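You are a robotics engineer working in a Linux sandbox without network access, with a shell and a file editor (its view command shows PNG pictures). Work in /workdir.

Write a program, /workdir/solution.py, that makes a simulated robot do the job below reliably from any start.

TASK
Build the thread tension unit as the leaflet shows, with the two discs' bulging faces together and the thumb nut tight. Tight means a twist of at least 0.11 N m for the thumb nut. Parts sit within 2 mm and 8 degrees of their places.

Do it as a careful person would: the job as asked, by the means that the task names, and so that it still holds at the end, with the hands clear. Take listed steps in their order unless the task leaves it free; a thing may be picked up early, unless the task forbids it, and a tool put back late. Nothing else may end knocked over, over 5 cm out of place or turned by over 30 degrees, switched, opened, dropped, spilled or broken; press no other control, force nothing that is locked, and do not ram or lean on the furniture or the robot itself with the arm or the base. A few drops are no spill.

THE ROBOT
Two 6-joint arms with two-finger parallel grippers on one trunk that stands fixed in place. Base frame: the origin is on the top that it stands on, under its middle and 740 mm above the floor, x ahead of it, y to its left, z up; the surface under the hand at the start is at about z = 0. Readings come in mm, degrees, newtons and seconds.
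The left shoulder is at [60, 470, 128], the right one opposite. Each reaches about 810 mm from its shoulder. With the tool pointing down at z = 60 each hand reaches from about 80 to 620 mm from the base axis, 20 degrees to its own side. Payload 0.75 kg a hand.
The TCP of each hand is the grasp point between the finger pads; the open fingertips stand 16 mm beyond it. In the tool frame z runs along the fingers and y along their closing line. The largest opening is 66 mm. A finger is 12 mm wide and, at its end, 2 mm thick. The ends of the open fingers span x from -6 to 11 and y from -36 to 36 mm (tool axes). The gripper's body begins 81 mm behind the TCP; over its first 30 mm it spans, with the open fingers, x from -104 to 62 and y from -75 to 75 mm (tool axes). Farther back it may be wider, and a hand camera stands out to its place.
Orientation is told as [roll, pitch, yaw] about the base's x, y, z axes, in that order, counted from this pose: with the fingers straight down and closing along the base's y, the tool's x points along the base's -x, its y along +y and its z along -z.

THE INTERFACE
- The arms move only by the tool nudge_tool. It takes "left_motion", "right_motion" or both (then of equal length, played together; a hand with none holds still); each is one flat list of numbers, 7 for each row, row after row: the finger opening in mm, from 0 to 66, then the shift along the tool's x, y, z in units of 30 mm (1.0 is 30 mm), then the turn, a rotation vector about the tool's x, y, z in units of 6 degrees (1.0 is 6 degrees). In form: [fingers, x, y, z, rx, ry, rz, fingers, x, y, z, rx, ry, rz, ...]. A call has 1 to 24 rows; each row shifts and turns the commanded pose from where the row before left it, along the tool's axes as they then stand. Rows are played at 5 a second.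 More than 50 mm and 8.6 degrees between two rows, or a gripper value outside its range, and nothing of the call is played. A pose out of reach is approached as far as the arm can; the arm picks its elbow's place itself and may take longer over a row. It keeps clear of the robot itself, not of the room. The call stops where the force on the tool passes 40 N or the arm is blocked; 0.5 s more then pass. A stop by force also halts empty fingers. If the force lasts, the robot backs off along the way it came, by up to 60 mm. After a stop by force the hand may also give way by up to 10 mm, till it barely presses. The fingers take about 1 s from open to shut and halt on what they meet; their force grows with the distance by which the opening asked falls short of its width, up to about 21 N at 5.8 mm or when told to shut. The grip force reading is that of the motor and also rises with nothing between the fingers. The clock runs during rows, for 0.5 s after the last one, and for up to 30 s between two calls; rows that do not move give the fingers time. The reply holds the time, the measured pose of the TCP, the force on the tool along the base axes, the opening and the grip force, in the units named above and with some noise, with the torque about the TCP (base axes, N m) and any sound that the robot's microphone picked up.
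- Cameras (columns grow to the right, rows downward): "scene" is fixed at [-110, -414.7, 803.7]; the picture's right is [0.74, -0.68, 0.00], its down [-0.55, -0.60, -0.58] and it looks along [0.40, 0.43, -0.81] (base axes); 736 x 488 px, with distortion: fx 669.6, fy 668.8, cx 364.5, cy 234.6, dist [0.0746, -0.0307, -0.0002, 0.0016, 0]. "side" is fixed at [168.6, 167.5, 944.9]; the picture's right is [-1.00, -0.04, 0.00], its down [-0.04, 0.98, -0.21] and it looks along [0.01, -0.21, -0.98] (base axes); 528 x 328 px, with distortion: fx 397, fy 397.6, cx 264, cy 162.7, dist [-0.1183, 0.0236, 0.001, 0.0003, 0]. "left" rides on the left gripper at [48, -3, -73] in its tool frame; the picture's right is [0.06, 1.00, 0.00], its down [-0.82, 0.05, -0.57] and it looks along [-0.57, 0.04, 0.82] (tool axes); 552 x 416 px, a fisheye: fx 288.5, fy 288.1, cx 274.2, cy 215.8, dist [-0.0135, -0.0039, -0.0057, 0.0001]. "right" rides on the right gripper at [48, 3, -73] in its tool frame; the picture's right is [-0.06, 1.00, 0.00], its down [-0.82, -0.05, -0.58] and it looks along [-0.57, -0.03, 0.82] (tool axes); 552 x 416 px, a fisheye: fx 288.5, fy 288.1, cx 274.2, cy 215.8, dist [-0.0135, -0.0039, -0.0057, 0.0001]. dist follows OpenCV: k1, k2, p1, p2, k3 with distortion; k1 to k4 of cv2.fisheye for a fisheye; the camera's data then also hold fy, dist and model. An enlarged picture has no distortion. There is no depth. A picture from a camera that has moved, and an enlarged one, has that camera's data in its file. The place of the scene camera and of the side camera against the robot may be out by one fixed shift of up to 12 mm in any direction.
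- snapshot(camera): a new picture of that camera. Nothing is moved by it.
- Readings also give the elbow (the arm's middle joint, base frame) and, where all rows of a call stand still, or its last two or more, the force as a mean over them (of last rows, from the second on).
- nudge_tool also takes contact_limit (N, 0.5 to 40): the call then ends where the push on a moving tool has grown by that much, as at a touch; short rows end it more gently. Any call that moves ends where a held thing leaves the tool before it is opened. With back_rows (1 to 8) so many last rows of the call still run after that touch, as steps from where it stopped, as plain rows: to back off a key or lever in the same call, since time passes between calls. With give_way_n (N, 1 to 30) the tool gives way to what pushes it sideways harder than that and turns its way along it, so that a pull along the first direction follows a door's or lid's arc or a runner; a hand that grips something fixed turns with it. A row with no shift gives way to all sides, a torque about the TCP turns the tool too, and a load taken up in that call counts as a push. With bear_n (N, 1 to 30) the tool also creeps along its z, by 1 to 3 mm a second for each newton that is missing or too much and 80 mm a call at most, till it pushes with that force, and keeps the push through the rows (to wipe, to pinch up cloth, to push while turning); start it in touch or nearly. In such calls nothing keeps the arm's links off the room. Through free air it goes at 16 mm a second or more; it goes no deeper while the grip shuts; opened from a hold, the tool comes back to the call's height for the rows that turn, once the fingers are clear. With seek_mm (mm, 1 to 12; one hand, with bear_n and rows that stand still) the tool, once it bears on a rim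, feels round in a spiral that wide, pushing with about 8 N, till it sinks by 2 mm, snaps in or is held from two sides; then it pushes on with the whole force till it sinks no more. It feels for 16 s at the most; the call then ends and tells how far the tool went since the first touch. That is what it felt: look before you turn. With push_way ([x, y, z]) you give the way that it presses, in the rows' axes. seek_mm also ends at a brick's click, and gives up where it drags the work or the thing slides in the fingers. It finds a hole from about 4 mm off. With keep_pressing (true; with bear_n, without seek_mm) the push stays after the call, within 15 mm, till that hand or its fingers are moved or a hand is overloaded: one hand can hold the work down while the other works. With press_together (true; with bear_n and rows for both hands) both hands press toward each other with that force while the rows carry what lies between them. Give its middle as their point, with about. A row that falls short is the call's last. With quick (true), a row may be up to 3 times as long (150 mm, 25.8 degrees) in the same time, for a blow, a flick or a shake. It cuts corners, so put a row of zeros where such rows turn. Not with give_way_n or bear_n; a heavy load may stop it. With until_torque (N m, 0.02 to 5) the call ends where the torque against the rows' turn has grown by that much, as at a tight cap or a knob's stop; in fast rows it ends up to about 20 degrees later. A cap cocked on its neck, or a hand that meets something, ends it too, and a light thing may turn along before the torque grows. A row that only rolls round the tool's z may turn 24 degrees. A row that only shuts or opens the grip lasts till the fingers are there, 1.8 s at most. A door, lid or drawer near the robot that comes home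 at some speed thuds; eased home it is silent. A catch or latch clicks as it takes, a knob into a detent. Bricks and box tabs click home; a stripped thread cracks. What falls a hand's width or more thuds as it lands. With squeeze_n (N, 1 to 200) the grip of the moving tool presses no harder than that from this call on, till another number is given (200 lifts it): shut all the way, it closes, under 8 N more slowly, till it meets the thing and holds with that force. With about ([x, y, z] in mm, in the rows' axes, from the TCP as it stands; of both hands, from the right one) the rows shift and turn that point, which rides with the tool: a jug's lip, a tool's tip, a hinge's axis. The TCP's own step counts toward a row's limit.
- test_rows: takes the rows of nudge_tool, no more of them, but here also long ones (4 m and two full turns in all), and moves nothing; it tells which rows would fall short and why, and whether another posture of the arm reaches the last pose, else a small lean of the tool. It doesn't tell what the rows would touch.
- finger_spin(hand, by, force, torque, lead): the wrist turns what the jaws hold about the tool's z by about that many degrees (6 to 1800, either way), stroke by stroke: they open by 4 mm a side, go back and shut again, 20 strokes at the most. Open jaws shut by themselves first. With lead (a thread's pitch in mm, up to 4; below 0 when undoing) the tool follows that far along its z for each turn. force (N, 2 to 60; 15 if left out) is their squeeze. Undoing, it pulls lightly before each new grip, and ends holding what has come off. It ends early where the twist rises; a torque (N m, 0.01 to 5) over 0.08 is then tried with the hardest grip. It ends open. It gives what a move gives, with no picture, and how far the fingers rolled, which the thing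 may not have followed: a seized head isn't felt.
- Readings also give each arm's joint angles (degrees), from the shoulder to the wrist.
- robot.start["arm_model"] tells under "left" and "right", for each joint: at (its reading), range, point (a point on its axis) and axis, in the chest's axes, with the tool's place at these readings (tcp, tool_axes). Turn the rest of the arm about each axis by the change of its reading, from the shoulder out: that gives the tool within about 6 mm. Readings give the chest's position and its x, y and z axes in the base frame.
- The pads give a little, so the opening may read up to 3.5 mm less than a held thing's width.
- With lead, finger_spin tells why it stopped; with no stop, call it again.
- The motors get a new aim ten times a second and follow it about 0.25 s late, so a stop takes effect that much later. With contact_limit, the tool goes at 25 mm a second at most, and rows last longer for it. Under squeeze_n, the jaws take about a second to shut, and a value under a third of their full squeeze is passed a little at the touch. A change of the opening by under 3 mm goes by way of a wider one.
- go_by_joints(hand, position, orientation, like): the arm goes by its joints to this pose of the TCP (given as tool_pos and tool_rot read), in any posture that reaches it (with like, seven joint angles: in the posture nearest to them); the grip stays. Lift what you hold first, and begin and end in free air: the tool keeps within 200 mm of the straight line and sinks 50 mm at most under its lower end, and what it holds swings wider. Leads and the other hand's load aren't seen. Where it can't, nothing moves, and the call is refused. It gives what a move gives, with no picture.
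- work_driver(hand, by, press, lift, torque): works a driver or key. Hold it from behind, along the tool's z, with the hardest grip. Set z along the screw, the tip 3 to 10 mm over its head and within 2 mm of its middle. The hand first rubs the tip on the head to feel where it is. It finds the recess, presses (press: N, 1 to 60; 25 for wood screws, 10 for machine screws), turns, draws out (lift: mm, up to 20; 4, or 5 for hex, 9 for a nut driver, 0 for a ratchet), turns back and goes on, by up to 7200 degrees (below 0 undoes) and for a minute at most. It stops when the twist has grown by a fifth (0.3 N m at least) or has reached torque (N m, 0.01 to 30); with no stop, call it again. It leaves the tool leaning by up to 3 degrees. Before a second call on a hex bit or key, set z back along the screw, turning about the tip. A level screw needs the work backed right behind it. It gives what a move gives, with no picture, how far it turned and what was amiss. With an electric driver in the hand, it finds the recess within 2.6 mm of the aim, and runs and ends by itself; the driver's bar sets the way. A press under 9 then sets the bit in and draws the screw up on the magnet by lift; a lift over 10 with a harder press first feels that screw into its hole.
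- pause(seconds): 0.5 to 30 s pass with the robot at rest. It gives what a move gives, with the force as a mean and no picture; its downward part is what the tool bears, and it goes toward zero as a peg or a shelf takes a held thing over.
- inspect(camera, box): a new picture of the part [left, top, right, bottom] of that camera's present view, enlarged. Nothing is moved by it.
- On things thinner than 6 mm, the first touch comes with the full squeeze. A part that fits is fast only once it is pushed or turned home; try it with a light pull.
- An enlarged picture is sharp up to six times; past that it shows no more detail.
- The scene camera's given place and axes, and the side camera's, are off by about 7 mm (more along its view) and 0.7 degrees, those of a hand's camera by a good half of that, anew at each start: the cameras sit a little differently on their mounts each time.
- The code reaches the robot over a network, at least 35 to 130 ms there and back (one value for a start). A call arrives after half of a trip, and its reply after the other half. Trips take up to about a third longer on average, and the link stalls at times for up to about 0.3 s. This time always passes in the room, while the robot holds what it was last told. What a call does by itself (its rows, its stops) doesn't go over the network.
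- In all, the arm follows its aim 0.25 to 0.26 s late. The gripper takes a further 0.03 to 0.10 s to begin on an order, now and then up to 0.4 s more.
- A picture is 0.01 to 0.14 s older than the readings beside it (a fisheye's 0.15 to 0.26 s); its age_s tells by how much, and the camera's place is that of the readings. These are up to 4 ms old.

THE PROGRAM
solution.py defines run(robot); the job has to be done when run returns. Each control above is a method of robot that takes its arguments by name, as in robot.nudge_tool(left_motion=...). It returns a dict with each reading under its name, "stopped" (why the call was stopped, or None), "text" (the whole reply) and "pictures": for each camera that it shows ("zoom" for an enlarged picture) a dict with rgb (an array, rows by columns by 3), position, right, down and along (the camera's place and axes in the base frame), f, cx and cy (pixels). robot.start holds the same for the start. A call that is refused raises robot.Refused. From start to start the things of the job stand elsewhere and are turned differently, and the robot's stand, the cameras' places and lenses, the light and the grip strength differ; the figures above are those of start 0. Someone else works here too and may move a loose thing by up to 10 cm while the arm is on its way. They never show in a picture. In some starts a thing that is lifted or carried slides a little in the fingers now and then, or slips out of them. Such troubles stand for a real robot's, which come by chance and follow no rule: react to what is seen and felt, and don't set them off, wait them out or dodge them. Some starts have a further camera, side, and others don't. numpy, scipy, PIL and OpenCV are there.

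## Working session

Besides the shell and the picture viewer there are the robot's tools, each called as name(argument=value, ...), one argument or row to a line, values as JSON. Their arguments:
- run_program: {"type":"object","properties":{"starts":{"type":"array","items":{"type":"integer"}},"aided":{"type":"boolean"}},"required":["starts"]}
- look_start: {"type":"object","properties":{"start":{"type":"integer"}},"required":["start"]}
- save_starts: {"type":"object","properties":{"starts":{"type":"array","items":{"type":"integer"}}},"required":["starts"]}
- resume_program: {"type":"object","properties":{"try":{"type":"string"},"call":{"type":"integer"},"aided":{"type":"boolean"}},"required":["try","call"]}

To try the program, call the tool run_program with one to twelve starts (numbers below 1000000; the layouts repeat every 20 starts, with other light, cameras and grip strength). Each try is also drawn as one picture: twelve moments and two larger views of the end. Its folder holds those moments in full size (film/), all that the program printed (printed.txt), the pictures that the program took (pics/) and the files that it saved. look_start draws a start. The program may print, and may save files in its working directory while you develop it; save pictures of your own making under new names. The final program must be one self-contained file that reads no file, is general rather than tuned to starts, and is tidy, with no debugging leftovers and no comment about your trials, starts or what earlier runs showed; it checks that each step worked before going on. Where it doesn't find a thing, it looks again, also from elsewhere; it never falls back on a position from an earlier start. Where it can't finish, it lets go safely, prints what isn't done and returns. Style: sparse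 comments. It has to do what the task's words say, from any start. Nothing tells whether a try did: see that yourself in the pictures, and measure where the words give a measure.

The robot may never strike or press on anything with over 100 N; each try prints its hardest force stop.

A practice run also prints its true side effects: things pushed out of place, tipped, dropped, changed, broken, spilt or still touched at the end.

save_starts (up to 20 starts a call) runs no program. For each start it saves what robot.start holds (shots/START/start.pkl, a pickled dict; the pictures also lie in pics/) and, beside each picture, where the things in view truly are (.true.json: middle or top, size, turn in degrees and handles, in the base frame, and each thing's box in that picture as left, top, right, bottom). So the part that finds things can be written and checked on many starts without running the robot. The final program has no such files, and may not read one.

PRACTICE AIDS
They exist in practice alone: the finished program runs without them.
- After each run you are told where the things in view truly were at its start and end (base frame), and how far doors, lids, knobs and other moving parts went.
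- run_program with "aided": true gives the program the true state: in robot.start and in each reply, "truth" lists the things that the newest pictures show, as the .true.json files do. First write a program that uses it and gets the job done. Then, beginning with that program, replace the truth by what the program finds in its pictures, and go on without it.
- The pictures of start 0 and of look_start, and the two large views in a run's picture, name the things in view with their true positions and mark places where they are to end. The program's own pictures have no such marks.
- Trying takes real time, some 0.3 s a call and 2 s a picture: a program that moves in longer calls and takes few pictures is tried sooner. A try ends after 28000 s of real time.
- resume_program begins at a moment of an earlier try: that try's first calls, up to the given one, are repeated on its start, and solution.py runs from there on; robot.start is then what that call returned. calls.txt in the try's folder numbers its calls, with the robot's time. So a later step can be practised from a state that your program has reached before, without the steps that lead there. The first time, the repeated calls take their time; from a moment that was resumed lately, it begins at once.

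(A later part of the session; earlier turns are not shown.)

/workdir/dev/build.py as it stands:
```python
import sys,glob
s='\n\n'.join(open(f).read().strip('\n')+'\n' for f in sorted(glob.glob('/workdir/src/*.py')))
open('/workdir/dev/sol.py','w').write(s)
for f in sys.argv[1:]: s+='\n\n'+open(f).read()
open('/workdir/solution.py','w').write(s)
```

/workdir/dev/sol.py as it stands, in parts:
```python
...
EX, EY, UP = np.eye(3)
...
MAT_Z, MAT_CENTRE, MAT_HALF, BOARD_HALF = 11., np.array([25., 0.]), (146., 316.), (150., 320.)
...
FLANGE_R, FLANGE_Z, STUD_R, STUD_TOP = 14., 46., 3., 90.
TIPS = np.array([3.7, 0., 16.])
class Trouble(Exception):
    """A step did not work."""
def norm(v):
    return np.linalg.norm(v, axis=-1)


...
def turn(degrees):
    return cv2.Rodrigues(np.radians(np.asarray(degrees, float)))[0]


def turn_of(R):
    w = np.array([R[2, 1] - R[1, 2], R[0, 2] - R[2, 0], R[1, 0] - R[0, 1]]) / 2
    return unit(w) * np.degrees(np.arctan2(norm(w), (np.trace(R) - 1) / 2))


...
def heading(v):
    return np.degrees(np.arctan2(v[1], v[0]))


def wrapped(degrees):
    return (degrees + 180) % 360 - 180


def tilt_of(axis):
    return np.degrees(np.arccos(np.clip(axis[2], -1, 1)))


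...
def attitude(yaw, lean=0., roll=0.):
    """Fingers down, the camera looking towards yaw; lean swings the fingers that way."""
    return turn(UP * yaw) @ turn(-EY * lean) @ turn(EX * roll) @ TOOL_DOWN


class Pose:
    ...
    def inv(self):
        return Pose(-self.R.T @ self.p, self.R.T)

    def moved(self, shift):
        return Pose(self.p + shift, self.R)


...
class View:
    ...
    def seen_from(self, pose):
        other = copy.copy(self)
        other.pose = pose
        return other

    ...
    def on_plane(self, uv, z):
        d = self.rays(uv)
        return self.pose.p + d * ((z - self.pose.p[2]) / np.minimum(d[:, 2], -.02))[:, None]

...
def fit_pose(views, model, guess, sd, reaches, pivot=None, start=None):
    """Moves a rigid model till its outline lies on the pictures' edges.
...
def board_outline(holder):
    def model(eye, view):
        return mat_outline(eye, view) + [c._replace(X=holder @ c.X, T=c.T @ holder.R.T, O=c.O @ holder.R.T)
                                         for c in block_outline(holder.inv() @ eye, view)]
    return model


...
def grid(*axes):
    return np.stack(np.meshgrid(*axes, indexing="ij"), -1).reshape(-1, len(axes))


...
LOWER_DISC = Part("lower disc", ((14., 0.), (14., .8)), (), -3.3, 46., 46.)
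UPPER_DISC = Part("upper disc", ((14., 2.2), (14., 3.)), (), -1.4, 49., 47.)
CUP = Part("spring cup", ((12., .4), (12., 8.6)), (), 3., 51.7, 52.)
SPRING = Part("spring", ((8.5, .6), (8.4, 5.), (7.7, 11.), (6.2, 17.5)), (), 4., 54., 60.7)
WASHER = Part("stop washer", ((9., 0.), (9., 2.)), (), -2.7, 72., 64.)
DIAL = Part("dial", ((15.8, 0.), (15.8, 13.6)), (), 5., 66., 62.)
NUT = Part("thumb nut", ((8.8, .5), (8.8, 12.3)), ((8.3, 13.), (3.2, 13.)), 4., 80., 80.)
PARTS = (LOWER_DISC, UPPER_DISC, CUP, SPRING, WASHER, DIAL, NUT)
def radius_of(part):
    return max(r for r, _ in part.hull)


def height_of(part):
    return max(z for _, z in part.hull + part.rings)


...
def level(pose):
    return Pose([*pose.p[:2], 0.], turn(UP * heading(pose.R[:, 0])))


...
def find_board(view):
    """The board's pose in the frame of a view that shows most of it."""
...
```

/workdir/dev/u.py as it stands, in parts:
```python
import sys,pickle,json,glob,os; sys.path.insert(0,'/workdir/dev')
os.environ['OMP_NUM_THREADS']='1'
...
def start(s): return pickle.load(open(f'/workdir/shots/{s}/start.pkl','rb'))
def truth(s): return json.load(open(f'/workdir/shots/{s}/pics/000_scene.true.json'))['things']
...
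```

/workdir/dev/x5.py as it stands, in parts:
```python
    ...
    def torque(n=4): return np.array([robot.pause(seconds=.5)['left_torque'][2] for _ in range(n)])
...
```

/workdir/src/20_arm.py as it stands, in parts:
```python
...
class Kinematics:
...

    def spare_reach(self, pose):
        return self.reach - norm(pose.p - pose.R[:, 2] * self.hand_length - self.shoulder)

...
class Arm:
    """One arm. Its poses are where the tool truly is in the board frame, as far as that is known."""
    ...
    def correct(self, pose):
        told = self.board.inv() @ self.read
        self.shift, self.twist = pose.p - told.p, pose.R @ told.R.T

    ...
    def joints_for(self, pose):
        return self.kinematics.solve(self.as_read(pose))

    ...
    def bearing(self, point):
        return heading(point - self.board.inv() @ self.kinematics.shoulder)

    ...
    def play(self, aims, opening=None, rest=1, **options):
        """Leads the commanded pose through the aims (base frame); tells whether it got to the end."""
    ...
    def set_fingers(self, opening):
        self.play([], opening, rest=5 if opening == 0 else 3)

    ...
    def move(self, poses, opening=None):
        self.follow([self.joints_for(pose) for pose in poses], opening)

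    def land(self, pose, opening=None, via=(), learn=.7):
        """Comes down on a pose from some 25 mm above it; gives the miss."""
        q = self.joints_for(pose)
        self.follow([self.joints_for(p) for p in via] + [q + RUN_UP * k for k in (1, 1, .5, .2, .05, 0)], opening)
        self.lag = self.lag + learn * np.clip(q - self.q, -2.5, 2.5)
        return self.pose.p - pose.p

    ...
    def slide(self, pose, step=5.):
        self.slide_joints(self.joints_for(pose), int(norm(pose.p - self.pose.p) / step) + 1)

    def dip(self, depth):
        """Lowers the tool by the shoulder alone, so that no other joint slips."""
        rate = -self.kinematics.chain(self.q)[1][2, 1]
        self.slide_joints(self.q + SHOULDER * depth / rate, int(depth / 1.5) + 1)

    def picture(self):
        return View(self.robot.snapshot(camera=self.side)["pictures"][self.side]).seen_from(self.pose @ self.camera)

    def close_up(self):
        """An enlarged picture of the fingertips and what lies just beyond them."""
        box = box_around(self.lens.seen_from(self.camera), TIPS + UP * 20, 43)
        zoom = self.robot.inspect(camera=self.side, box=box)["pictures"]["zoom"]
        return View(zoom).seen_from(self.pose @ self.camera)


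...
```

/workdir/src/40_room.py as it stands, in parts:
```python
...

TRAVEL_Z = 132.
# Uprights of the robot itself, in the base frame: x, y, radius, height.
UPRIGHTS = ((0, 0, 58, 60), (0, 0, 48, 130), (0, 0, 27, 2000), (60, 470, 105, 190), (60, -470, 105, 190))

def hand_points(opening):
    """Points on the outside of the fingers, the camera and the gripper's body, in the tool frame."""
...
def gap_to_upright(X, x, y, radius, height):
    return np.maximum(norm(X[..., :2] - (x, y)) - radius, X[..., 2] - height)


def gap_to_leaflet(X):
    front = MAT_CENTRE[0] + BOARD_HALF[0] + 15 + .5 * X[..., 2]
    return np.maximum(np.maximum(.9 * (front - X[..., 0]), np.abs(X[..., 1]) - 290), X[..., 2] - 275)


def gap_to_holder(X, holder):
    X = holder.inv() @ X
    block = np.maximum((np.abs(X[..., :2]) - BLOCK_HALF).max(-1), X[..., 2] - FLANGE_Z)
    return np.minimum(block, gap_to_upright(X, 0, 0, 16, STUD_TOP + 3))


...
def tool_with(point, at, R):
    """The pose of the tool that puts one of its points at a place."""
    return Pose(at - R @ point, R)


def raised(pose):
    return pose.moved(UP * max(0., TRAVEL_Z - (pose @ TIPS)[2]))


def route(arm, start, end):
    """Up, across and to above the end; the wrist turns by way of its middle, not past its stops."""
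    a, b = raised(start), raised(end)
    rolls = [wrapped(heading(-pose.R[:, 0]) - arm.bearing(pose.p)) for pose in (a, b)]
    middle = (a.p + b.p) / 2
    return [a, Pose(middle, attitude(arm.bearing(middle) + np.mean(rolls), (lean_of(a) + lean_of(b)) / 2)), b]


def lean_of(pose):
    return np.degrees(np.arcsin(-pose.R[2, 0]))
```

```bash
cd /workdir
cat > src/60_job.py <<'E'
# ---------------------------------------------------------------- the job

TIGHT = .11
NUT_OFF_AXIS = .8


class Job:
    def __init__(self, robot):
        self.robot = robot
        self.arms = [Arm(robot, side) for side in ("left", "right")]
        self.board, self.holder, self.places, self.done = None, Pose(), {}, []

    # ------------------------------------------------------------ moving about

    def park(self, arm):
        if arm.parked:
            return
        shoulder = arm.kinematics.shoulder
        home = arm.board.inv() @ Pose([shoulder[0] + 270, shoulder[1], 250.], attitude(0))
        way = route(arm, arm.pose, home)
        way[1] = way[1].moved(EX * min(0., 330 - (arm.board @ way[1].p)[0]))
        arm.move(way)
        arm.parked = True

    def make_way(self, arm):
        for other in self.arms:
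            if other is not arm:
                self.park(other)

    def clearance(self, pose, opening, without=None):
        X = pose @ hand_points(opening)
        base = self.board @ X
        gaps = [gap_to_upright(base, *upright) for upright in UPRIGHTS]
        gaps += [gap_to_leaflet(X), gap_to_holder(X, self.holder) + 4]
        gaps += [gap_to_upright(X, *place.p[:2], radius_of(part), place.p[2] + height_of(part) + 5) + 6
                 for part, place in self.places.items() if part is not without]
        return min(gap.min() for gap in gaps)

    def best_attitude(self, arm, tips, lean, opening, part=None):
        """The turn of the hand that reaches a place with the most room, and a score for it."""
        best = -np.inf, None
        for roll in range(-150, 151, 15):
            R = attitude(arm.bearing(tips) + roll, lean)
            pose = tool_with(TIPS, tips, R)
            spare = min(arm.spare_reach(raised(pose)), arm.spare_reach(pose))
            if spare < 8:
                continue
            room = min(self.clearance(p, opening, part) for p in (pose, pose.moved(UP * 25), raised(pose)))
            score = 3 * min(room, 10) + min(room, 22) + .3 * min(spare, 40) - abs(roll) / 25
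            if room > 2 and score > best[0] and arm.reaches(pose) and arm.reaches(raised(pose)):
                best = score, R
        return best

    def plan(self, part, tips, opening):
        """The arm and attitude for a pick, and whether that arm can go on to the stud with it."""
        options = []
        for arm in self.arms:
            for lean in (0, 10, 18, 26, -12):
                score, R = self.best_attitude(arm, tips, lean, opening, part)
                if R is None:
                    continue
                spare = arm.spare_reach(raised(tool_with(TIPS, self.holder.p, attitude(arm.bearing(self.holder.p), lean))))
                onward = spare > 8 and (part is not NUT or lean == 0)
                score += .4 * min(spare, 45) if onward else -100
                options.append((score - .45 * abs(lean), arm, R, onward))
        if not options:
            raise Trouble("no hand can get at the " + part.name)
        return max(options, key=lambda option: option[0])[1:]

    # ------------------------------------------------------------ looking

    def sight(self, arm, views, model, doubt, reaches):
        fit = fit_pose(views, model, Pose(), np.repeat(doubt, 3), reaches, pivot=arm.pose.p)
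        if fit.count >= 25:
            arm.correct(fit.pose.inv() @ arm.pose)
        return fit

    def calibrate(self, arm):
        """Finds where the hand truly is, and where its fingertips are before its camera."""
        self.make_way(arm)
        side = np.sign(arm.kinematics.shoulder[1])
        located = measured = False
        for x, y, z in ((-20, 150, 140), (-20, 80, 150), (30, 190, 140), (-40, 230, 140)):
            tips = np.array([x, side * y + self.holder.p[1], z])
            pose = tool_with(TIPS, tips, attitude(arm.bearing(tips)))
            if not arm.reaches(pose):
                continue
            arm.move(route(arm, arm.pose, pose), opening=45)
            arm.set_fingers(45)
            if not measured:
                fit = find_fingertips(arm.close_up().seen_from(arm.camera), arm.opening)
                measured = fit.share > .6
                if measured:
                    arm.camera = arm.camera.moved(TIPS - fit.pose.p)
            fit = self.sight(arm, [arm.picture()], board_outline(self.holder), (12., 2.5), (60, 40, 25, 12, 6, 4, 2))
            located = fit.count > 50 and fit.sd[:3].max() < 2.5
            if located and measured:
                arm.calibrated = True
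                return
        raise Trouble("the %s hand could not find its bearings" % arm.side)

    def sight_holder(self, arm, views, doubt, reaches):
        """Measures the holder against the hand. It stands level on the mat, so the rest is the hand's error."""
        fit = fit_pose(views, block_outline, self.holder, [doubt, doubt, 1.5, .2, .2, doubt], reaches)
        if fit.count < 35 or fit.sd[:2].max() > 1.:
            return False
        self.holder = level(fit.pose)
        arm.correct(self.holder @ fit.pose.inv() @ arm.pose)
        return True

    # ------------------------------------------------------------ handling

    def pick(self, part):
        """Takes a part up; gives the arm, the part's pose in its tool and whether it can go on to the stud."""
        place, opening = self.places[part], 2 * radius_of(part) + 22
        arm, R, onward = self.plan(part, place.p + UP * part.grip, opening)
        if not arm.calibrated:
            self.calibrate(arm)
        self.make_way(arm)
        pads = np.array([NUT_OFF_AXIS, 0, TIPS[2]]) if part is NUT else TIPS - EX
        hover = tool_with(pads, place.p + UP * (height_of(part) + 12), R)
        arm.land(hover, opening, via=route(arm, arm.pose, hover), learn=1.)
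        self.sight(arm, [arm.picture()], mat_outline, (1.5, .5), (12, 6, 4, 2))
        fit = fit_part(arm.close_up(), part, place, 14, 3.)
        if fit.share < .3:
            raise Trouble("the %s is not where it was seen" % part.name)
        place = self.places[part] = Pose(fit.pose.p)
        for _ in range(4):
            miss = arm.land(tool_with(pads, place.p + UP * (part.grip + .6), R))
            if np.all(np.abs(miss @ R) < (.7 if part is NUT else 1.3, 1.5, .9)):
                break
        held = arm.pose.inv() @ place
        arm.set_fingers(0)
        self.check_grip(arm, part)
        arm.slide(arm.pose.moved(UP * 20))
        self.check_grip(arm, part)
        return arm, held, onward

    def check_grip(self, arm, part):
        if abs(arm.opening + 1.2 - 2 * radius_of(part)) > 3:
            raise Trouble("the %s is not in the fingers" % part.name)

    def see_held(self, arm, view, part, held, search):
        self.check_grip(arm, part)
        fit = fit_part(view, part, arm.pose @ held, search, 1.)
        if fit.share < .25:
            raise Trouble("the %s is not seen in the fingers" % part.name)
        return arm.pose.inv() @ fit.pose

    def align(self, arm, part, held, roll):
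        """Brings the held part to just over the stud's tip; gives its pose in the tool."""
        lean = lean_of(arm.pose)
        R = attitude(arm.bearing(self.holder.p) + roll, lean)
        high = tool_with(held.p, self.holder.p + UP * (STUD_TOP + 14), R)
        arm.land(high, via=route(arm, arm.pose, high), learn=1.)
        wide = arm.picture()
        self.sight(arm, [wide], mat_outline, (1.5, .5), (12, 6, 4, 2))
        wide, near = wide.seen_from(arm.pose @ arm.camera), arm.close_up()
        held = self.see_held(arm, near, part, held, 4)
        if not self.sight_holder(arm, [wide, near], 5., (30, 20, 12, 6, 4, 2)):
            raise Trouble("the holder is not where it was seen")
        for attempt in range(8):
            miss = arm.land(tool_with(held.p, self.holder.p + UP * (STUD_TOP + 2.8), R))
            allowed = .55 + .06 * attempt
            if norm(miss[:2]) > allowed + .2:
                continue
            near = arm.close_up()
            held = self.see_held(arm, near, part, held, 1.5)
            if self.sight_holder(arm, [near], 1., (8, 5, 3, 2)) and norm((arm.pose @ held.p - self.holder.p)[:2]) < allowed:
                return held
        raise Trouble("the %s could not be lined up with the stud" % part.name)

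    def thread(self, arm, part, held):
        held = self.align(arm, part, held, 0)
        R = arm.pose.R
        arm.dip((arm.pose @ held.p)[2] - STUD_TOP + 6 + (8 if part is DIAL else 0))
        tips_above = (arm.pose @ TIPS - arm.pose @ held.p)[2] - 5 * np.sin(np.radians(abs(lean_of(arm.pose))))
        low = max(part.seat + .8, part.ledge + 1.5 - tips_above)
        arm.slide(tool_with(held.p, self.holder.p + UP * low, R))
        self.let_go(arm, part)

    def let_go(self, arm, part):
        arm.set_fingers(2 * radius_of(part) + 12)
        arm.slide(arm.pose.moved(UP * max(15., STUD_TOP + 12 - (arm.pose @ TIPS)[2])), step=12.)

    def set_down(self, arm, part, held):
        """Puts a part where the other hand, or this one held upright, can take it on to the stud."""
        opening, lean, best = 2 * radius_of(part) + 22, lean_of(arm.pose), (-np.inf,)
        del self.places[part]
        for x, y in grid(np.arange(-80., 121, 40), np.arange(-160., 161, 40)):
            spot = np.array([x, y, MAT_Z])
            if gap_to_holder(spot, self.holder) < 40 or min(norm(spot[:2] - PEGS)) < 40:
                continue
            score, R = self.best_attitude(arm, spot + UP * part.grip, lean, opening)
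            if score > best[0] and self.plan(part, spot + UP * part.grip, opening)[2]:
                best = score, spot, R
        if len(best) == 1:
            raise Trouble("there is no place to hand the %s over" % part.name)
        _, spot, R = best
        above = tool_with(held.p, spot + UP * 14, R)
        arm.land(above, via=route(arm, arm.pose, above), learn=1.)
        self.sight(arm, [arm.picture()], mat_outline, (1.5, .5), (12, 6, 4, 2))
        arm.slide(tool_with(held.p, spot - UP * 1.5, R), step=3.)
        self.places[part] = Pose([*(arm.pose @ held.p)[:2], MAT_Z])
        arm.set_fingers(opening)
        arm.slide(arm.pose.moved(UP * 30), step=10.)

    def is_seated(self, arm, part):
        view = arm.close_up()
        fit = fit_part(view, part, self.holder.moved(UP * part.seat), 3)
        off = fit.pose.p - self.holder.p - UP * part.seat
        return fit.share > .2 and norm(off[:2]) < 2.5 and abs(off[2]) < 3

    # ------------------------------------------------------------ the thumb nut

    def see_nut(self, arm, nut):
        fit = fit_part(arm.close_up(), NUT, Pose(nut), 4, 1.)
        if fit.share < .25:
            raise Trouble("the thumb nut is not on the stud")
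        return fit.pose.p

    def regrip(self, arm, nut, pads, rise):
        """Sets the open fingers round the nut, unless they are there already."""
        R = attitude(heading(-arm.pose.R[:, 0]))
        for _ in range(5):
            miss = arm.pose @ pads - nut - UP * rise
            if norm(miss[:2]) < 1. and abs(miss[2]) < 1.3:
                return
            arm.land(tool_with(pads, nut + UP * rise, R), 40)

    def screw_down(self, arm, held):
        start_roll, pads = 125, np.array([NUT_OFF_AXIS / 2, 0, TIPS[2]])
        sense = -np.sign(arm.kinematics.axes[0, 2])
        held = self.align(arm, NUT, held, start_roll)
        arm.dip((arm.pose @ held.p)[2] - STUD_TOP + 5)
        for stroke in range(20):
            arm.aim = arm.aim.moved(-UP * .5)
            stiff = not arm.roll(sense * arm.q[5] + start_roll, 0, 4 if stroke else 0, until_torque=.08)
            nut = np.r_[self.holder.p[:2], (arm.pose @ held.p)[2]] if stroke == 0 else nut - UP * .7
            arm.roll(sense * arm.q[5] - start_roll, 32, 2)
            nut = self.see_nut(arm, nut)
            self.holder.p[:2] = nut[:2]
            print('   nut', nut, 'stiff', stiff, 'miss', arm.pose @ pads - nut)
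            if nut[2] < NUT.seat + (1.2 if stiff else .2):
                return nut
            self.regrip(arm, nut, pads, 4.8)
        raise Trouble("the thumb nut does not run down")

    def tighten(self, arm, nut):
        """Turns the nut in the middle of the pads till they slip on it; gives the twist that it took."""
        twists = []
        for _ in range(10):
            self.regrip(arm, nut, TIPS - .5 * EX, 5.)
            arm.set_fingers(0)
            centre, felt = (TIPS - .5 * EX) * (1, 1, 0), []
            for _ in range(3):
                arm.play([arm.aim @ Pose(centre - turn(UP * a) @ centre, turn(UP * a)) for a in (6, 12, 18, 24)], rest=0)
                felt.append(arm.torque[2])
            arm.roll(-72, 32, 2)
            nut = self.see_nut(arm, nut)
            self.holder.p[:2] = nut[:2]
            twists.append(np.mean(felt))
            print('   tighten', nut, felt, arm.stopped)
            if len(twists) > 1 and min(twists[-2:]) > TIGHT + .01:
                break
        return np.mean(twists[-2:])

    # ------------------------------------------------------------ all of it

    def mount(self, part):
        arm, held, onward = self.pick(part)
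        if not onward:
            self.set_down(arm, part, held)
            arm, held, onward = self.pick(part)
        if part is NUT:
            twist = self.tighten(arm, self.screw_down(arm, held))
            self.let_go(arm, part)
            print("thumb nut tightened with %.2f N m" % twist)
        else:
            self.thread(arm, part, held)
            if not self.is_seated(arm, part):
                print("NOT SEEN SEATED", part.name)
        del self.places[part]

    def recover(self):
        for arm in self.arms:
            if not arm.parked:
                arm.set_fingers(45)
                arm.slide(arm.pose.moved(UP * 30), step=10.)
                self.park(arm)
        self.survey()

    def build(self):
        for arm in self.arms:
            self.park(arm)
        self.survey()
        for part in PARTS:
            for attempt in range(3):
                try:
                    self.mount(part)
                    self.done.append(part)
                    break
                except Trouble as trouble:
                    print("again:", trouble)
                    self.recover()
            else:
                break
        for arm in self.arms:
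            self.park(arm)
E
python3 - <<'E'
s=open('src/20_arm.py').read()
s=s.replace("    def spare_reach(self, pose):\n        return self.kinematics","""    def reaches(self, pose):
        try:
            self.joints_for(pose)
        except Trouble:
            return False
        return True

    def spare_reach(self, pose):
        return self.kinematics""")
open('src/20_arm.py','w').write(s)
s=open('src/40_room.py').read()
s=s.replace("TRAVEL_Z = 132.\n","TRAVEL_Z = 132.\nPEGS = np.array([(-50, -195), (-60, 125), (5, -120), (50, -205), (-90, -95), (-10, 225)], float)\n")
open('src/40_room.py','w').write(s)
E
cat > dev/xj.py <<'E'
import pickle, time, builtins
np.set_printoptions(precision=2, suppress=True, linewidth=200)
LOG=[]; CTX={'part':'','step':''}
NAMES={LOWER_DISC:'tension disc',UPPER_DISC:'tension disc',CUP:'spring cup',SPRING:'beehive spring',WASHER:'stop washer',DIAL:'numbered dial',NUT:'thumb nut'}
def pk(P): return (P.p.copy(),P.R.copy())
def keep(v,**kw):
    w=copy.copy(v); w.image=cv2.imencode('.png',v.image.astype(np.uint8))[1]; w.pose=pk(v.pose); v.index=len(LOG)
    LOG.append(dict(view=w.__dict__,**CTX,**kw)); return v
class Spy:
    def __init__(s,robot): s.robot=robot; s.start=robot.start; s.Refused=robot.Refused; s.t=0; s.truth=robot.start.get('truth'); s.n=0
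    def __getattr__(s,name):
        def call(**kw):
            r=getattr(s.robot,name)(**kw); s.n+=1; s.t=r.get('t',s.t); s.last=r
            if r.get('truth'): s.truth=r['truth']
            if r.get('stopped'): print('    STOP',name,r['stopped'][:110])
            for k in r:
                if 'sound' in k: print('    SOUND',r[k])
            return r
        return call
def wrap(cls,name,after=None,step=False):
    f=getattr(cls,name)
    def g(*a,**k):
        old=CTX['step']
        if step: CTX['step']=name
        try: r=f(*a,**k)
        finally: CTX['step']=old
        if after: after(r,*a,**k)
        return r
    setattr(cls,name,g)
def armpic(kind): return lambda v,A: keep(v,kind=kind,side=A.side,pose=pk(A.pose),read=pk(A.read),camera=pk(A.camera),op=A.opening,truth=A.robot.truth,holder=pk(JOB.holder),board=pk(A.board),t=A.robot.t)
wrap(Arm,'picture',armpic('wide')); wrap(Arm,'close_up',armpic('near'))
wrap(Arm,'land',lambda r,A,*a,**k: print('    land',r))
wrap(Arm,'dip',lambda r,A,d: print('    dip %.1f tips'%d,A.pose@TIPS-JOB.holder.p))
wrap(Arm,'slide',lambda r,A,p,**k: print('    slide miss',A.pose.p-p.p,'op',A.opening))
wrap(Job,'sight',lambda f,J,A,*a: print('    sight %.2f n%d'%(f.share,f.count),'shift',A.shift,turn_of(A.twist),'sd',f.sd))
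wrap(Job,'sight_holder',lambda ok,J,A,*a: print('    holder',ok,J.holder.p[:2],'%.1f'%heading(J.holder.R[:,0]),'z %.2f'%A.shift[2],turn_of(A.twist)))
wrap(Job,'plan',lambda r,J,part,tips,op: CTX['step']!='set_down' and print('   plan',r[0].side,'roll %.0f lean %.0f'%(wrapped(heading(-r[1][:,0])-r[0].bearing(tips)),lean_of(Pose(R=r[1]))),r[2],'room %.0f'%J.clearance(tool_with(TIPS,tips,r[1]),op,part)))
for n in ('calibrate','pick','align','thread','set_down','is_seated','screw_down','tighten','recover'): wrap(Job,n,step=True)
_fp=fit_part
def fit_part(view,part,guess,search,*a,**k):
    f=_fp(view,part,guess,search,*a,**k); print('    fit#%d %s %.2f'%(view.index,CTX['step'],f.share),'at',f.pose.p-JOB.holder.p,'d',f.pose.p-guess.p,'tilt %.1f'%tilt_of(f.pose.R[:,2]))
    LOG[view.index].setdefault('fits',[]).append(dict(name=part.name,guess=pk(guess),search=search,pose=pk(f.pose),share=f.share)); return f
_ff=find_fingertips
def find_fingertips(v,op):
    f=_ff(v,op); print('    tips',f.pose.p,'%.2f'%f.share); return f
_m=Job.mount
def mount(J,part):
    CTX['part']=part.name; print(part.name,'t',J.robot.t,'call',J.robot.n,'at',J.places.get(part,Pose()).p); return _m(J,part)
Job.mount=mount
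def run(robot):
    global JOB
    t0=time.time(); JOB=Job(Spy(robot))
    try: JOB.build()
    finally:
        pickle.dump(LOG,open('log.pkl','wb')); print('\n'*30+' '*1500); print('done',len(JOB.done),'pics',len(LOG),'real %.0f'%(time.time()-t0))
E
cat > dev/xs.py <<'E'
def survey(J):
    r=J.robot; v=View(r.snapshot(camera='scene')['pictures']['scene']); T=list(r.truth); keep(v,kind='scene',truth=T)
    if J.board is None:
        f=find_board(v); J.board=level(f.pose); print('board',f.share,f.pose.p)
        for A in J.arms: A.board=J.board
        J.b0=np.array([t for t in r.start['truth'] if 'job board' in t['name']][0]['centre'])*(1,1,0)-(25,0,0)
    W,H=v.size
    for x,y in ((0,0),(1,0),(0,1),(1,1)):
        box=[int(x*W*.46),int(y*H*.46),int(x*W*.46+W*.54),int(y*H*.46+H*.54)]
        keep(View(r.inspect(camera='scene',box=box)['pictures']['zoom']),kind='tile',truth=T,b0=J.b0)
    if 'side' in r.start['pictures']: keep(View(r.snapshot(camera='side')['pictures']['side']),kind='side',truth=r.truth,b0=J.b0); T+=r.truth
    T+=r.start['truth']
    h=[t for t in T if 'holder' in t['name']][0]; J.holder=Pose(np.r_[np.array(h['centre'][:2])-J.b0[:2],0],turn(UP*(h['yaw']+90)))
    for p in PARTS:
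        if p in J.done: continue
        c=[t for t in T if t['name']==NAMES[p] and (NAMES[p]!='tension disc' or (t['tilt']<90)==(p is LOWER_DISC))]
        J.places[p]=Pose(np.r_[np.array(c[0]['centre'][:2])-J.b0[:2],c[0]['foot_top_z'][0]])
Job.survey=survey
E
python3 dev/build.py dev/xj.py dev/xs.py; cat > dev/t14.py <<'E'
from u import *
import time
class R: pass
N={LOWER_DISC:'tension disc',UPPER_DISC:'tension disc',CUP:'spring cup',SPRING:'beehive spring',WASHER:'stop washer',DIAL:'numbered dial',NUT:'thumb nut'}
for s in range(20):
    r=R(); r.start=start(s); J=Job(r); T=truth(s)+json.load(open(f'/workdir/shots/{s}/pics/000_side.true.json'))['things']
    h=np.array([t for t in T if 'holder' in t['name']][0]['centre']); J.board=Pose([h[0],h[1],0])
    for A in J.arms: A.board=J.board
    for p in PARTS:
        c=[t for t in T if t['name']==N[p] and (N[p]!='tension disc' or (t['tilt']<90)==(p is LOWER_DISC))]
        if c: J.places[p]=Pose(np.r_[np.array(c[0]['centre'][:2])-h[:2],c[0]['foot_top_z'][0]])
    o='';t=time.time()
    for p in list(J.places):
        tips=J.places[p].p+UP*p.grip; op=2*radius_of(p)+22
        try:
            A,Rr,on=J.plan(p,tips,op); o+=' %s%4.0f/%3.0f%s%3.0f |'%(A.side[0],wrapped(heading(-Rr[:,0])-A.bearing(tips)),lean_of(Pose(R=Rr)),' ' if on else '*',J.clearance(tool_with(TIPS,tips,Rr),op,p))
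        except Trouble as e: o+=' FAIL '+p.name
        del J.places[p]
    print(s,h[:2],o,'%.1f'%(time.time()-t))
E
python3 dev/t14.py
```

```text
0 [220.  20.]  r   0/ -0  45 | l   0/ -0  26 | r   0/ -0  27 | l 135/-12   9 | r   0/ -0  65 | l   0/ -0  33 | l   0/ -0  23 | 1.9
1 [320.  70.]  r   0/ 26  56 | l  15/ -0  23 | r   0/ 26  37 | l  30/ -0  23 | r   0/ 26  68 | l   0/ -0  24 | r  45/ 10* 20 | 1.7
2 [220.  70.]  r   0/ 18  48 | l   0/ -0  26 | l   0/ 10  23 | l   0/ 10  27 | r   0/ 18  93 | l   0/ -0  34 | l   0/ -0  31 | 2.0
3 [270. -30.]  r   0/ -0  44 | l   0/ 10  43 | r   0/ -0  27 | r   0/ -0  23 | r   0/ -0  60 | r -30/ -0  22 | r   0/ -0  24 | 1.9
4 [270.  70.]  r   0/ 18  49 | l   0/ -0  26 | l   0/ 10  23 | l  75/ 18  22 | r   0/ 18  93 | l   0/ -0  26 | l -45/ -0  35 | 1.8
5 [270.  20.]  r   0/ 10  47 | l   0/ -0  26 | r   0/ 10  40 | l -45/ 10  22 | r   0/ 10  81 | l -45/ -0  29 | l   0/ -0  70 | 1.7
6 [220.  20.]  r   0/ -0  45 | l   0/ -0  26 | r   0/ -0  27 | l   0/ -0  41 | r   0/ -0  65 | l   0/ -0  46 | l   0/ -0  70 | 1.9
7 [320.  70.]  r   0/ 26  56 | l   0/ -0  26 | r   0/ 26  37 | l   0/ -0  53 | r   0/ 26 100 | r   0/ 26  34 | l -15/ -0  22 | 1.8
8 [270.  20.]  r   0/ 10  47 | l   0/ -0  22 | r   0/ 10  40 | l -15/ 18  26 | r   0/ 10  81 | l   0/ -0  47 | l   0/ -0  39 | 1.6
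9 [220.  70.]  r   0/ 18  48 | l   0/ -0  26 | l   0/ 10  23 | l -15/ -0  24 | r   0/ 18  87 | l   0/ -0  59 | l   0/ -0  39 | 2.0
10 [320.  20.]  r   0/ 10  50 | l   0/ -0  26 | r   0/ 10  36 | r   0/ 10  32 | r   0/ 10  80 | l   0/ 26  22 | l -30/ -0  26 | 1.6
11 [320.  70.]  r   0/ 26  56 | l   0/ -0  26 | r   0/ 26  34 | l   0/ -0  73 | r -45/ 26  24 | r   0/ 26  39 | r   0/ -0* 31 | 1.7
12 [220.  70.]  r   0/ 18  48 | l   0/ -0  26 | l   0/ 10  23 | l  60/ -0  31 | r  30/ 18  24 | r -45/ 18  25 | r   0/ -0* 43 | 1.8
13 [220.  70.]  r   0/ 18  48 | l   0/ -0  26 | l   0/ 10  23 | l   0/ -0  57 | r   0/ 18  60 | r   0/ 18  56 | l-120/ -0  13 | 1.9
14 [320.  70.]  r   0/ 26  56 | l   0/ -0  26 | r   0/ 26  37 | l  45/ -0  23 | r   0/ 26  80 | l   0/ -0  24 | r   0/ 10* 30 | 1.8
15 [220.  70.]  r   0/ 18  48 | l   0/ -0  26 | l   0/ 10  23 | l   0/ -0  62 | r   0/ 18  93 | l -30/ 10  24 | l -30/ -0  34 | 1.9
16 [320.  70.]  r   0/ 26  56 | l   0/ -0  26 | r   0/ 26  37 | l   0/ -0  70 | r   0/ 26 100 | l -15/ -0  24 | l -30/ -0  23 | 1.9
17 [220.  70.]  r   0/ 18  48 | l   0/ -0  26 | l   0/ 10  23 | l 105/ -0  22 | r   0/ 18  93 | l -45/ -0  39 | l  15/ -0  22 | 2.1
18 [270.  20.]  r   0/ 10  47 | l   0/ -0  26 | r   0/ 10  40 | l   0/ -0  23 | r   0/ 10  81 | l   0/ -0  71 | l -45/ -0  17 | 1.7
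19 [270.  70.]  r   0/ 18  23 | l   0/ -0  26 | l   0/ 10  23 | l   0/ -0  56 | r -60/ 18  22 | l   0/ -0  29 | r   0/ -0* 55 | 1.9
```

```bash
cd /workdir; python3 - <<'E'
import sys; sys.path.insert(0,'/workdir/dev')
from u import *
v=View(start(0)['pictures']['scene']); f=find_board(v); v=v.seen_from(f.pose.inv()@v.pose)
print(v.on_plane([(240,162),(339,329),(237,210),(397,358),(456,315)],25))
s=open('src/60_job.py').read()
s=s.replace(".3 * min(spare, 40)",".3 * min(spare, 30)").replace(".4 * min(spare, 45)",".4 * min(spare, 32)").replace(".45 * abs(lean)",".55 * abs(lean)")
open('src/60_job.py','w').write(s)
E
python3 dev/build.py dev/xj.py dev/xs.py
```

```text
[[  -0.9   197.36   25.  ]
 [ -76.96 -117.04   25.  ]
 [ -59.15  126.03   25.  ]
 [ -50.   -195.89   25.  ]
 [  49.11 -204.05   25.  ]]
```

run_program(
  starts=[1,3,5,12],
  aided=true,
)

```text
start 1: the program ran to its end; ended at 477 s after 277 calls; force stops 0; side effects: none; picture: runs/018_start1/film.png
truly, at the start (base frame, mm): tension disc middle [270.0, -125.0, 21.0], turned -90.0 degrees; tension disc middle [260.0, 195.0, 21.0], turned -90.0 degrees; spring cup middle [325.0, -50.0, 21.0], turned -90.0 degrees; beehive spring middle [404.0, 120.0, 20.0], turned 87.0 degrees; stop washer middle [370.0, -135.0, 20.0], turned -90.0 degrees; numbered dial middle [316.0, 190.0, 18.0], turned -23.0 degrees; thumb nut middle [469.0, -133.0, 18.0], turned 126.0 degrees; tension stud holder middle [320.0, 70.0, 51.0], turned -90.0 degrees; tension unit job board middle [345.0, 70.0, 13.0], turned -90.0 degrees; tension unit leaflet middle [617.0, 100.0, 133.0], turned -91.0 degrees
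truly, at the end (base frame, mm): tension disc middle [326.0, 87.0, 48.0], turned -70.0 degrees; tension disc middle [327.0, 87.0, 50.0], turned -97.0 degrees; spring cup middle [327.0, 87.0, 56.0], turned -69.0 degrees; beehive spring middle [326.0, 88.0, 63.0], turned 58.0 degrees; stop washer middle [327.0, 87.0, 73.0], turned -61.0 degrees; numbered dial middle [327.0, 87.0, 73.0], turned -20.0 degrees; thumb nut middle [326.0, 87.0, 86.0], turned 118.0 degrees; white mailer left inner wall middle [183.0, -666.0, 2.0], turned to 0.0 degrees (shut 90.0, open 0.0); white mailer left back ear middle [262.0, -732.0, 2.0], turned to 0.0 degrees (shut 90.0, open 0.0); white mailer left lid wing middle [343.0, -744.0, 2.0], turned to 0.0 degrees (shut 90.0, open 0.0); white mailer left wall top middle [183.0, -695.0, 2.0], turned to 0.0 degrees (shut 90.0, open 0.0); white mailer left outer wall middle [183.0, -725.0, 2.0], turned to -0.0 degrees (shut 90.0, open 0.0); white mailer left front ear middle [103.0, -732.0, 2.0], turned to -0.0 degrees (shut 90.0, open 0.0); white mailer lid middle [342.0, -835.0, 2.0], turned to -0.0 degrees (shut 90.0, open 0.0); white mailer back wall middle [263.0, -835.0, 2.0], turned to -0.0 degrees (shut 90.0, open 0.0); white mailer tuck flap middle [417.0, -835.0, 2.0], turned to -0.0 degrees (shut 90.0, open 0.0)
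truly, parts that move: white mailer left inner wall turns from 90 (shut) to 0 (open) degrees: 0 at the start, 0 to 0 on the way, 0 at the end; white mailer left wall top turns from 90 (shut) to 0 (open) degrees: 0 at the start, 0 to 0 on the way, 0 at the end; white mailer left lid wing turns from 90 (shut) to 0 (open) degrees: 0 at the start, 0 to 0 on the way, 0 at the end; white mailer lid turns from 90 (shut) to 0 (open) degrees: -0 at the start, -0 to -0 on the way, -0 at the end; white mailer back wall turns from 90 (shut) to 0 (open) degrees: -0 at the start, -0 to -0 on the way, -0 at the end; white mailer tuck flap turns from 90 (shut) to 0 (open) degrees: -0 at the start, -0 to -0 on the way, -0 at the end; white mailer left back ear turns from 90 (shut) to 0 (open) degrees: 0 at the start, 0 to 0 on the way, 0 at the end; white mailer left outer wall turns from 90 (shut) to 0 (open) degrees: -0 at the start, -0 to -0 on the way, -0 at the end
[ 9.88 15.11 80.63] [np.float64(0.04), np.float64(0.07), np.float64(0.05)] None
    land [0.35 0.53 0.61]
    fit#73 tighten 0.57 at [-0.4   0.38 80.54] d [-0.4   0.38 -0.09] tilt 0.2
   tighten [ 9.48 15.49 80.54] [np.float64(0.04), np.float64(0.05), np.float64(0.04)] None
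    land [-0.46  0.78 -0.39]
    fit#74 tighten 0.57 at [-0.37  1.17 80.26] d [-0.37  1.17 -0.28] tilt 0.2
   tighten [ 9.11 16.67 80.26] [np.float64(0.07), np.float64(0.03), np.float64(0.04)] None
    land [ 0.32  0.9  -0.61]
    fit#75 tighten 0.54 at [ 0.06  0.43 80.07] d [ 0.06  0.43 -0.18] tilt 0.1
   tighten [ 9.17 17.1  80.07] [np.float64(0.05), np.float64(0.05), np.float64(0.07)] None
    land [ 0.45  0.38 -0.43]
    fit#76 tighten 0.54 at [-1.    0.48 79.78] d [-1.    0.48 -0.29] tilt 0.3
   tighten [ 8.17 17.58 79.78] [np.float64(0.1), np.float64(0.18), np.float64(0.27)] None
    slide miss [-1.47  1.62 -1.98] op 29.4
thumb nut tightened with 0.12 N m






























                                                                                                                                                                                                                                                                                                                                                                                                                                                                                                                                                                                                                                                                                                                                                                                                                                                                                                                                                                                                                                                                                                                                                                                                                                                                                                                                                                                                                                                                                                                                                            
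done 7 pics 77 real 855

start 3: the program ran to its end; ended at 413 s after 259 calls; force stops 0; side effects: none; picture: runs/018_start3/film.png
truly, at the start (base frame, mm): tension disc middle [220.0, -225.0, 21.0], turned -90.0 degrees; tension disc middle [210.0, 95.0, 21.0], turned -90.0 degrees; spring cup middle [275.0, -150.0, 21.0], turned -90.0 degrees; beehive spring middle [164.0, -23.0, 20.0], turned 127.0 degrees; stop washer middle [320.0, -235.0, 20.0], turned -90.0 degrees; numbered dial middle [355.0, -58.0, 18.0], turned -131.0 degrees; thumb nut middle [361.0, -141.0, 18.0], turned -52.0 degrees; tension stud holder middle [270.0, -30.0, 51.0], turned -90.0 degrees; tension unit job board middle [295.0, -30.0, 13.0], turned -90.0 degrees
truly, at the end (base frame, mm): tension disc middle [276.0, -42.0, 48.0], turned -94.0 degrees; tension disc middle [277.0, -42.0, 50.0], turned -101.0 degrees; spring cup middle [276.0, -42.0, 56.0], turned -94.0 degrees; beehive spring middle [276.0, -42.0, 63.0], turned 101.0 degrees; stop washer middle [276.0, -42.0, 73.0], turned -80.0 degrees; numbered dial middle [276.0, -42.0, 73.0], turned -105.0 degrees; thumb nut middle [277.0, -41.0, 86.0], turned 40.0 degrees; white mailer left inner wall middle [133.0, -766.0, 2.0], turned to 0.0 degrees (shut 90.0, open 0.0)
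truly, parts that move: white mailer left inner wall turns from 90 (shut) to 0 (open) degrees: 0 at the start, 0 to 0 on the way, 0 at the end
-0.27  0.51]
    fit#70 tighten 0.67 at [ 0.16 -0.09 78.57] d [ 0.16 -0.09  0.05] tilt 0.0
   tighten [ 3.92 -9.2  78.57] [np.float64(0.03), np.float64(0.03), np.float64(0.04)] None
    land [-0.76 -1.1   0.26]
    land [-0.86 -0.   -0.54]
    fit#71 tighten 0.66 at [ 0.1  -0.15 78.51] d [ 0.1  -0.15 -0.07] tilt 0.1
   tighten [ 4.02 -9.36 78.51] [np.float64(0.01), np.float64(0.03), np.float64(0.02)] None
    land [-0.26  0.03  0.02]
    fit#72 tighten 0.65 at [-0.08 -0.76 78.09] d [-0.08 -0.76 -0.41] tilt 0.1
   tighten [  3.94 -10.12  78.09] [np.float64(0.0), np.float64(0.03), np.float64(0.06)] None
    land [ 0.24 -1.14 -0.96]
    land [-0.47  0.15  1.94]
    land [ 0.23 -0.34 -1.06]
    fit#73 tighten 0.68 at [ 0.44 -0.03 77.76] d [ 0.44 -0.03 -0.34] tilt 0.2
   tighten [  4.37 -10.15  77.76] [np.float64(0.05), np.float64(0.03), np.float64(0.12)] None
    slide miss [-0.79 -1.41 -2.07] op 29.5
thumb nut tightened with 0.05 N m






























                                                                                                                                                                                                                                                                                                                                                                                                                                                                                                                                                                                                                                                                                                                                                                                                                                                                                                                                                                                                                                                                                                                                                                                                                                                                                                                                  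                                                                                                                                                                                                                          
done 7 pics 74 real 774

start 5: the program ran to its end; ended at 260 s after 181 calls; force stops 0; side effects: none; picture: runs/018_start5/film.png
truly, at the start (base frame, mm): tension disc middle [220.0, -175.0, 21.0], turned -90.0 degrees; tension disc middle [210.0, 145.0, 21.0], turned -90.0 degrees; spring cup middle [275.0, -100.0, 21.0], turned -90.0 degrees; beehive spring middle [368.0, 8.0, 20.0], turned -154.0 degrees; stop washer middle [320.0, -185.0, 20.0], turned -90.0 degrees; numbered dial middle [403.0, 111.0, 18.0], turned 1.0 degrees; thumb nut middle [221.0, 216.0, 18.0], turned -156.0 degrees; tension stud holder middle [270.0, 20.0, 51.0], turned -90.0 degrees; tension unit job board middle [295.0, 20.0, 13.0], turned -90.0 degrees; tension unit leaflet middle [571.0, 18.0, 133.0], turned -90.0 degrees
truly, at the end (base frame, mm): tension disc middle [270.0, 20.0, 47.0], turned -84.0 degrees; tension disc middle [270.0, 20.0, 50.0], turned -91.0 degrees; spring cup middle [270.0, 19.0, 56.0], turned -84.0 degrees; beehive spring middle [270.0, 20.0, 63.0], turned -170.0 degrees; numbered dial middle [270.0, 20.0, 73.0], turned 27.0 degrees; thumb nut middle [287.0, 4.0, 40.0], turned -97.0 degrees; white mailer left inner wall middle [133.0, -716.0, 2.0], turned to 0.0 degrees (shut 90.0, open 0.0); white mailer left lid wing middle [293.0, -794.0, 2.0], turned to 0.0 degrees (shut 90.0, open 0.0); white mailer left back ear middle [212.0, -782.0, 2.0], turned to 0.0 degrees (shut 90.0, open 0.0); white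 mailer left wall top middle [133.0, -745.0, 2.0], turned to 0.0 degrees (shut 90.0, open 0.0); white mailer left outer wall middle [133.0, -775.0, 2.0], turned to -0.0 degrees (shut 90.0, open 0.0)
truly, parts that move: white mailer left lid wing turns from 90 (shut) to 0 (open) degrees: 0 at the start, 0 to 0 on the way, 0 at the end; white mailer left inner wall turns from 90 (shut) to 0 (open) degrees: 0 at the start, 0 to 0 on the way, 0 at the end; white mailer left back ear turns from 90 (shut) to 0 (open) degrees: 0 at the start, 0 to 0 on the way, 0 at the end; white mailer left outer wall turns from 90 (shut) to 0 (open) degrees: -0 at the start, -0 to -0 on the way, -0 at the end; white mailer left wall top turns from 90 (shut) to 0 (open) degrees: 0 at the start, 0 to 0 on the way, 0 at the end
.11 1.3  0.46 0.12 0.3  0.14]
    fit#50 align 0.65 at [  0.64   1.82 100.74] d [0.84 0.46 2.07] tilt 0.5
    holder True [-0.26  0.  ] 0.1 z -0.70 [-0.67 -2.17  3.38]
    land [-0.53 -2.66  1.86]
    land [-0.53 -0.26  0.96]
    fit#51 align 0.63 at [-0.49 -0.39 93.85] d [ 0.   -0.07  0.09] tilt 0.8
    holder True [0.   0.02] 0.1 z -0.49 [-0.65 -2.14  3.38]
    land [-0.64  0.62  0.56]
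    land [ 0.56 -0.08 -0.54]
    fit#52 align 0.62 at [ 0.49  0.   92.14] d [ 0.02  0.08 -0.12] tilt 0.4
    holder True [-0.27  0.  ] 0.1 z -0.45 [-0.64 -2.12  3.38]
    land [-0.8  -1.11  0.18]
    land [-0.6   1.49  1.48]
    land [-0.5  -1.11 -0.12]
    land [ 0.8  -2.01 -0.02]
again: the thumb nut could not be lined up with the stud
    slide miss [-0.5  1.3 -4.7] op 44.6
thumb nut t 258.4 call 169 at [ 17. -16.  33.]
again: no hand can get at the thumb nut
thumb nut t 258.4 call 175 at [ 17. -16.  33.]
again: no hand can get at the thumb nut






























                                                                                                                                                                                                                                                                                                                                                                                                                                                                                                                                                                                                                                                                                                                                                                                                                                                                                                                                                                                                                                                                                                                                                                                                                                                                                                                                                                                                                                                                                                                                                            
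done 6 pics 71 real 404

start 12: the program crashed; ended at 0 s after 0 calls; force stops 0; side effects: none; picture: runs/018_start12/film.png
truly, at the start (base frame, mm): tension disc middle [170.0, -125.0, 21.0], turned -90.0 degrees; tension disc middle [160.0, 195.0, 21.0], turned -90.0 degrees; spring cup middle [225.0, -50.0, 21.0], turned -90.0 degrees; beehive spring middle [59.0, 144.0, 9.0], turned -68.0 degrees; stop washer middle [270.0, -135.0, 20.0], turned -90.0 degrees; numbered dial middle [368.0, -17.0, 18.0], turned 4.0 degrees; thumb nut middle [292.0, -181.0, 18.0], turned 25.0 degrees; tension stud holder middle [220.0, 70.0, 51.0], turned -90.0 degrees; tension unit job board middle [245.0, 70.0, 13.0], turned -90.0 degrees; tension unit leaflet middle [517.0, 76.0, 133.0], turned -88.0 degrees
truly, at the end (base frame, mm): tension disc middle [170.0, -125.0, 21.0], turned -90.0 degrees; tension disc middle [160.0, 195.0, 21.0], turned -90.0 degrees; spring cup middle [225.0, -50.0, 21.0], turned -90.0 degrees; beehive spring middle [59.0, 144.0, 9.0], turned -68.0 degrees; stop washer middle [270.0, -135.0, 20.0], turned -90.0 degrees; numbered dial middle [368.0, -17.0, 18.0], turned 4.0 degrees; thumb nut middle [292.0, -181.0, 18.0], turned 25.0 degrees; tension stud holder middle [220.0, 70.0, 51.0], turned -90.0 degrees; tension unit job board middle [245.0, 70.0, 13.0], turned -90.0 degrees; tension unit leaflet middle [517.0, 76.0, 133.0], turned -88.0 degrees






























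                                                                                                                                                                                                                                                                                                                                                                                                                                                                                                                                                                                                                                                                                                                                                                                                                                                                                                                                                                                                                                                                                                                                                                                                                                                                                                                                                                                                                                                                                                                                                            
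done 0 pics 0 real 0
Traceback (most recent call last):
  File "solution.py", line 1053, in run
    try: JOB.build()
         ~~~~~~~~~^^
  File "solution.py", line 984, in build
    self.park(arm)
    ~~~~~~~~~^^^^^
  File "solution.py", line 711, in park
    arm.move(way)
    ~~~~~~~~^^^^^
  File "solution.py", line 507, in move
    self.follow([self.joints_for(pose) for pose in poses], opening)
                 ~~~~~~~~~~~~~~~^^^^^^
  File "solution.py", line 457, in joints_for
    return self.kinematics.solve(self.as_read(pose))
           ~~~~~~~~~~~~~~~~~~~~~^^^^^^^^^^^^^^^^^^^^
  File "solution.py", line 403, in solve
    raise Trouble("a pose is out of reach")
<run_path>.Trouble: a pose is out of reach
```

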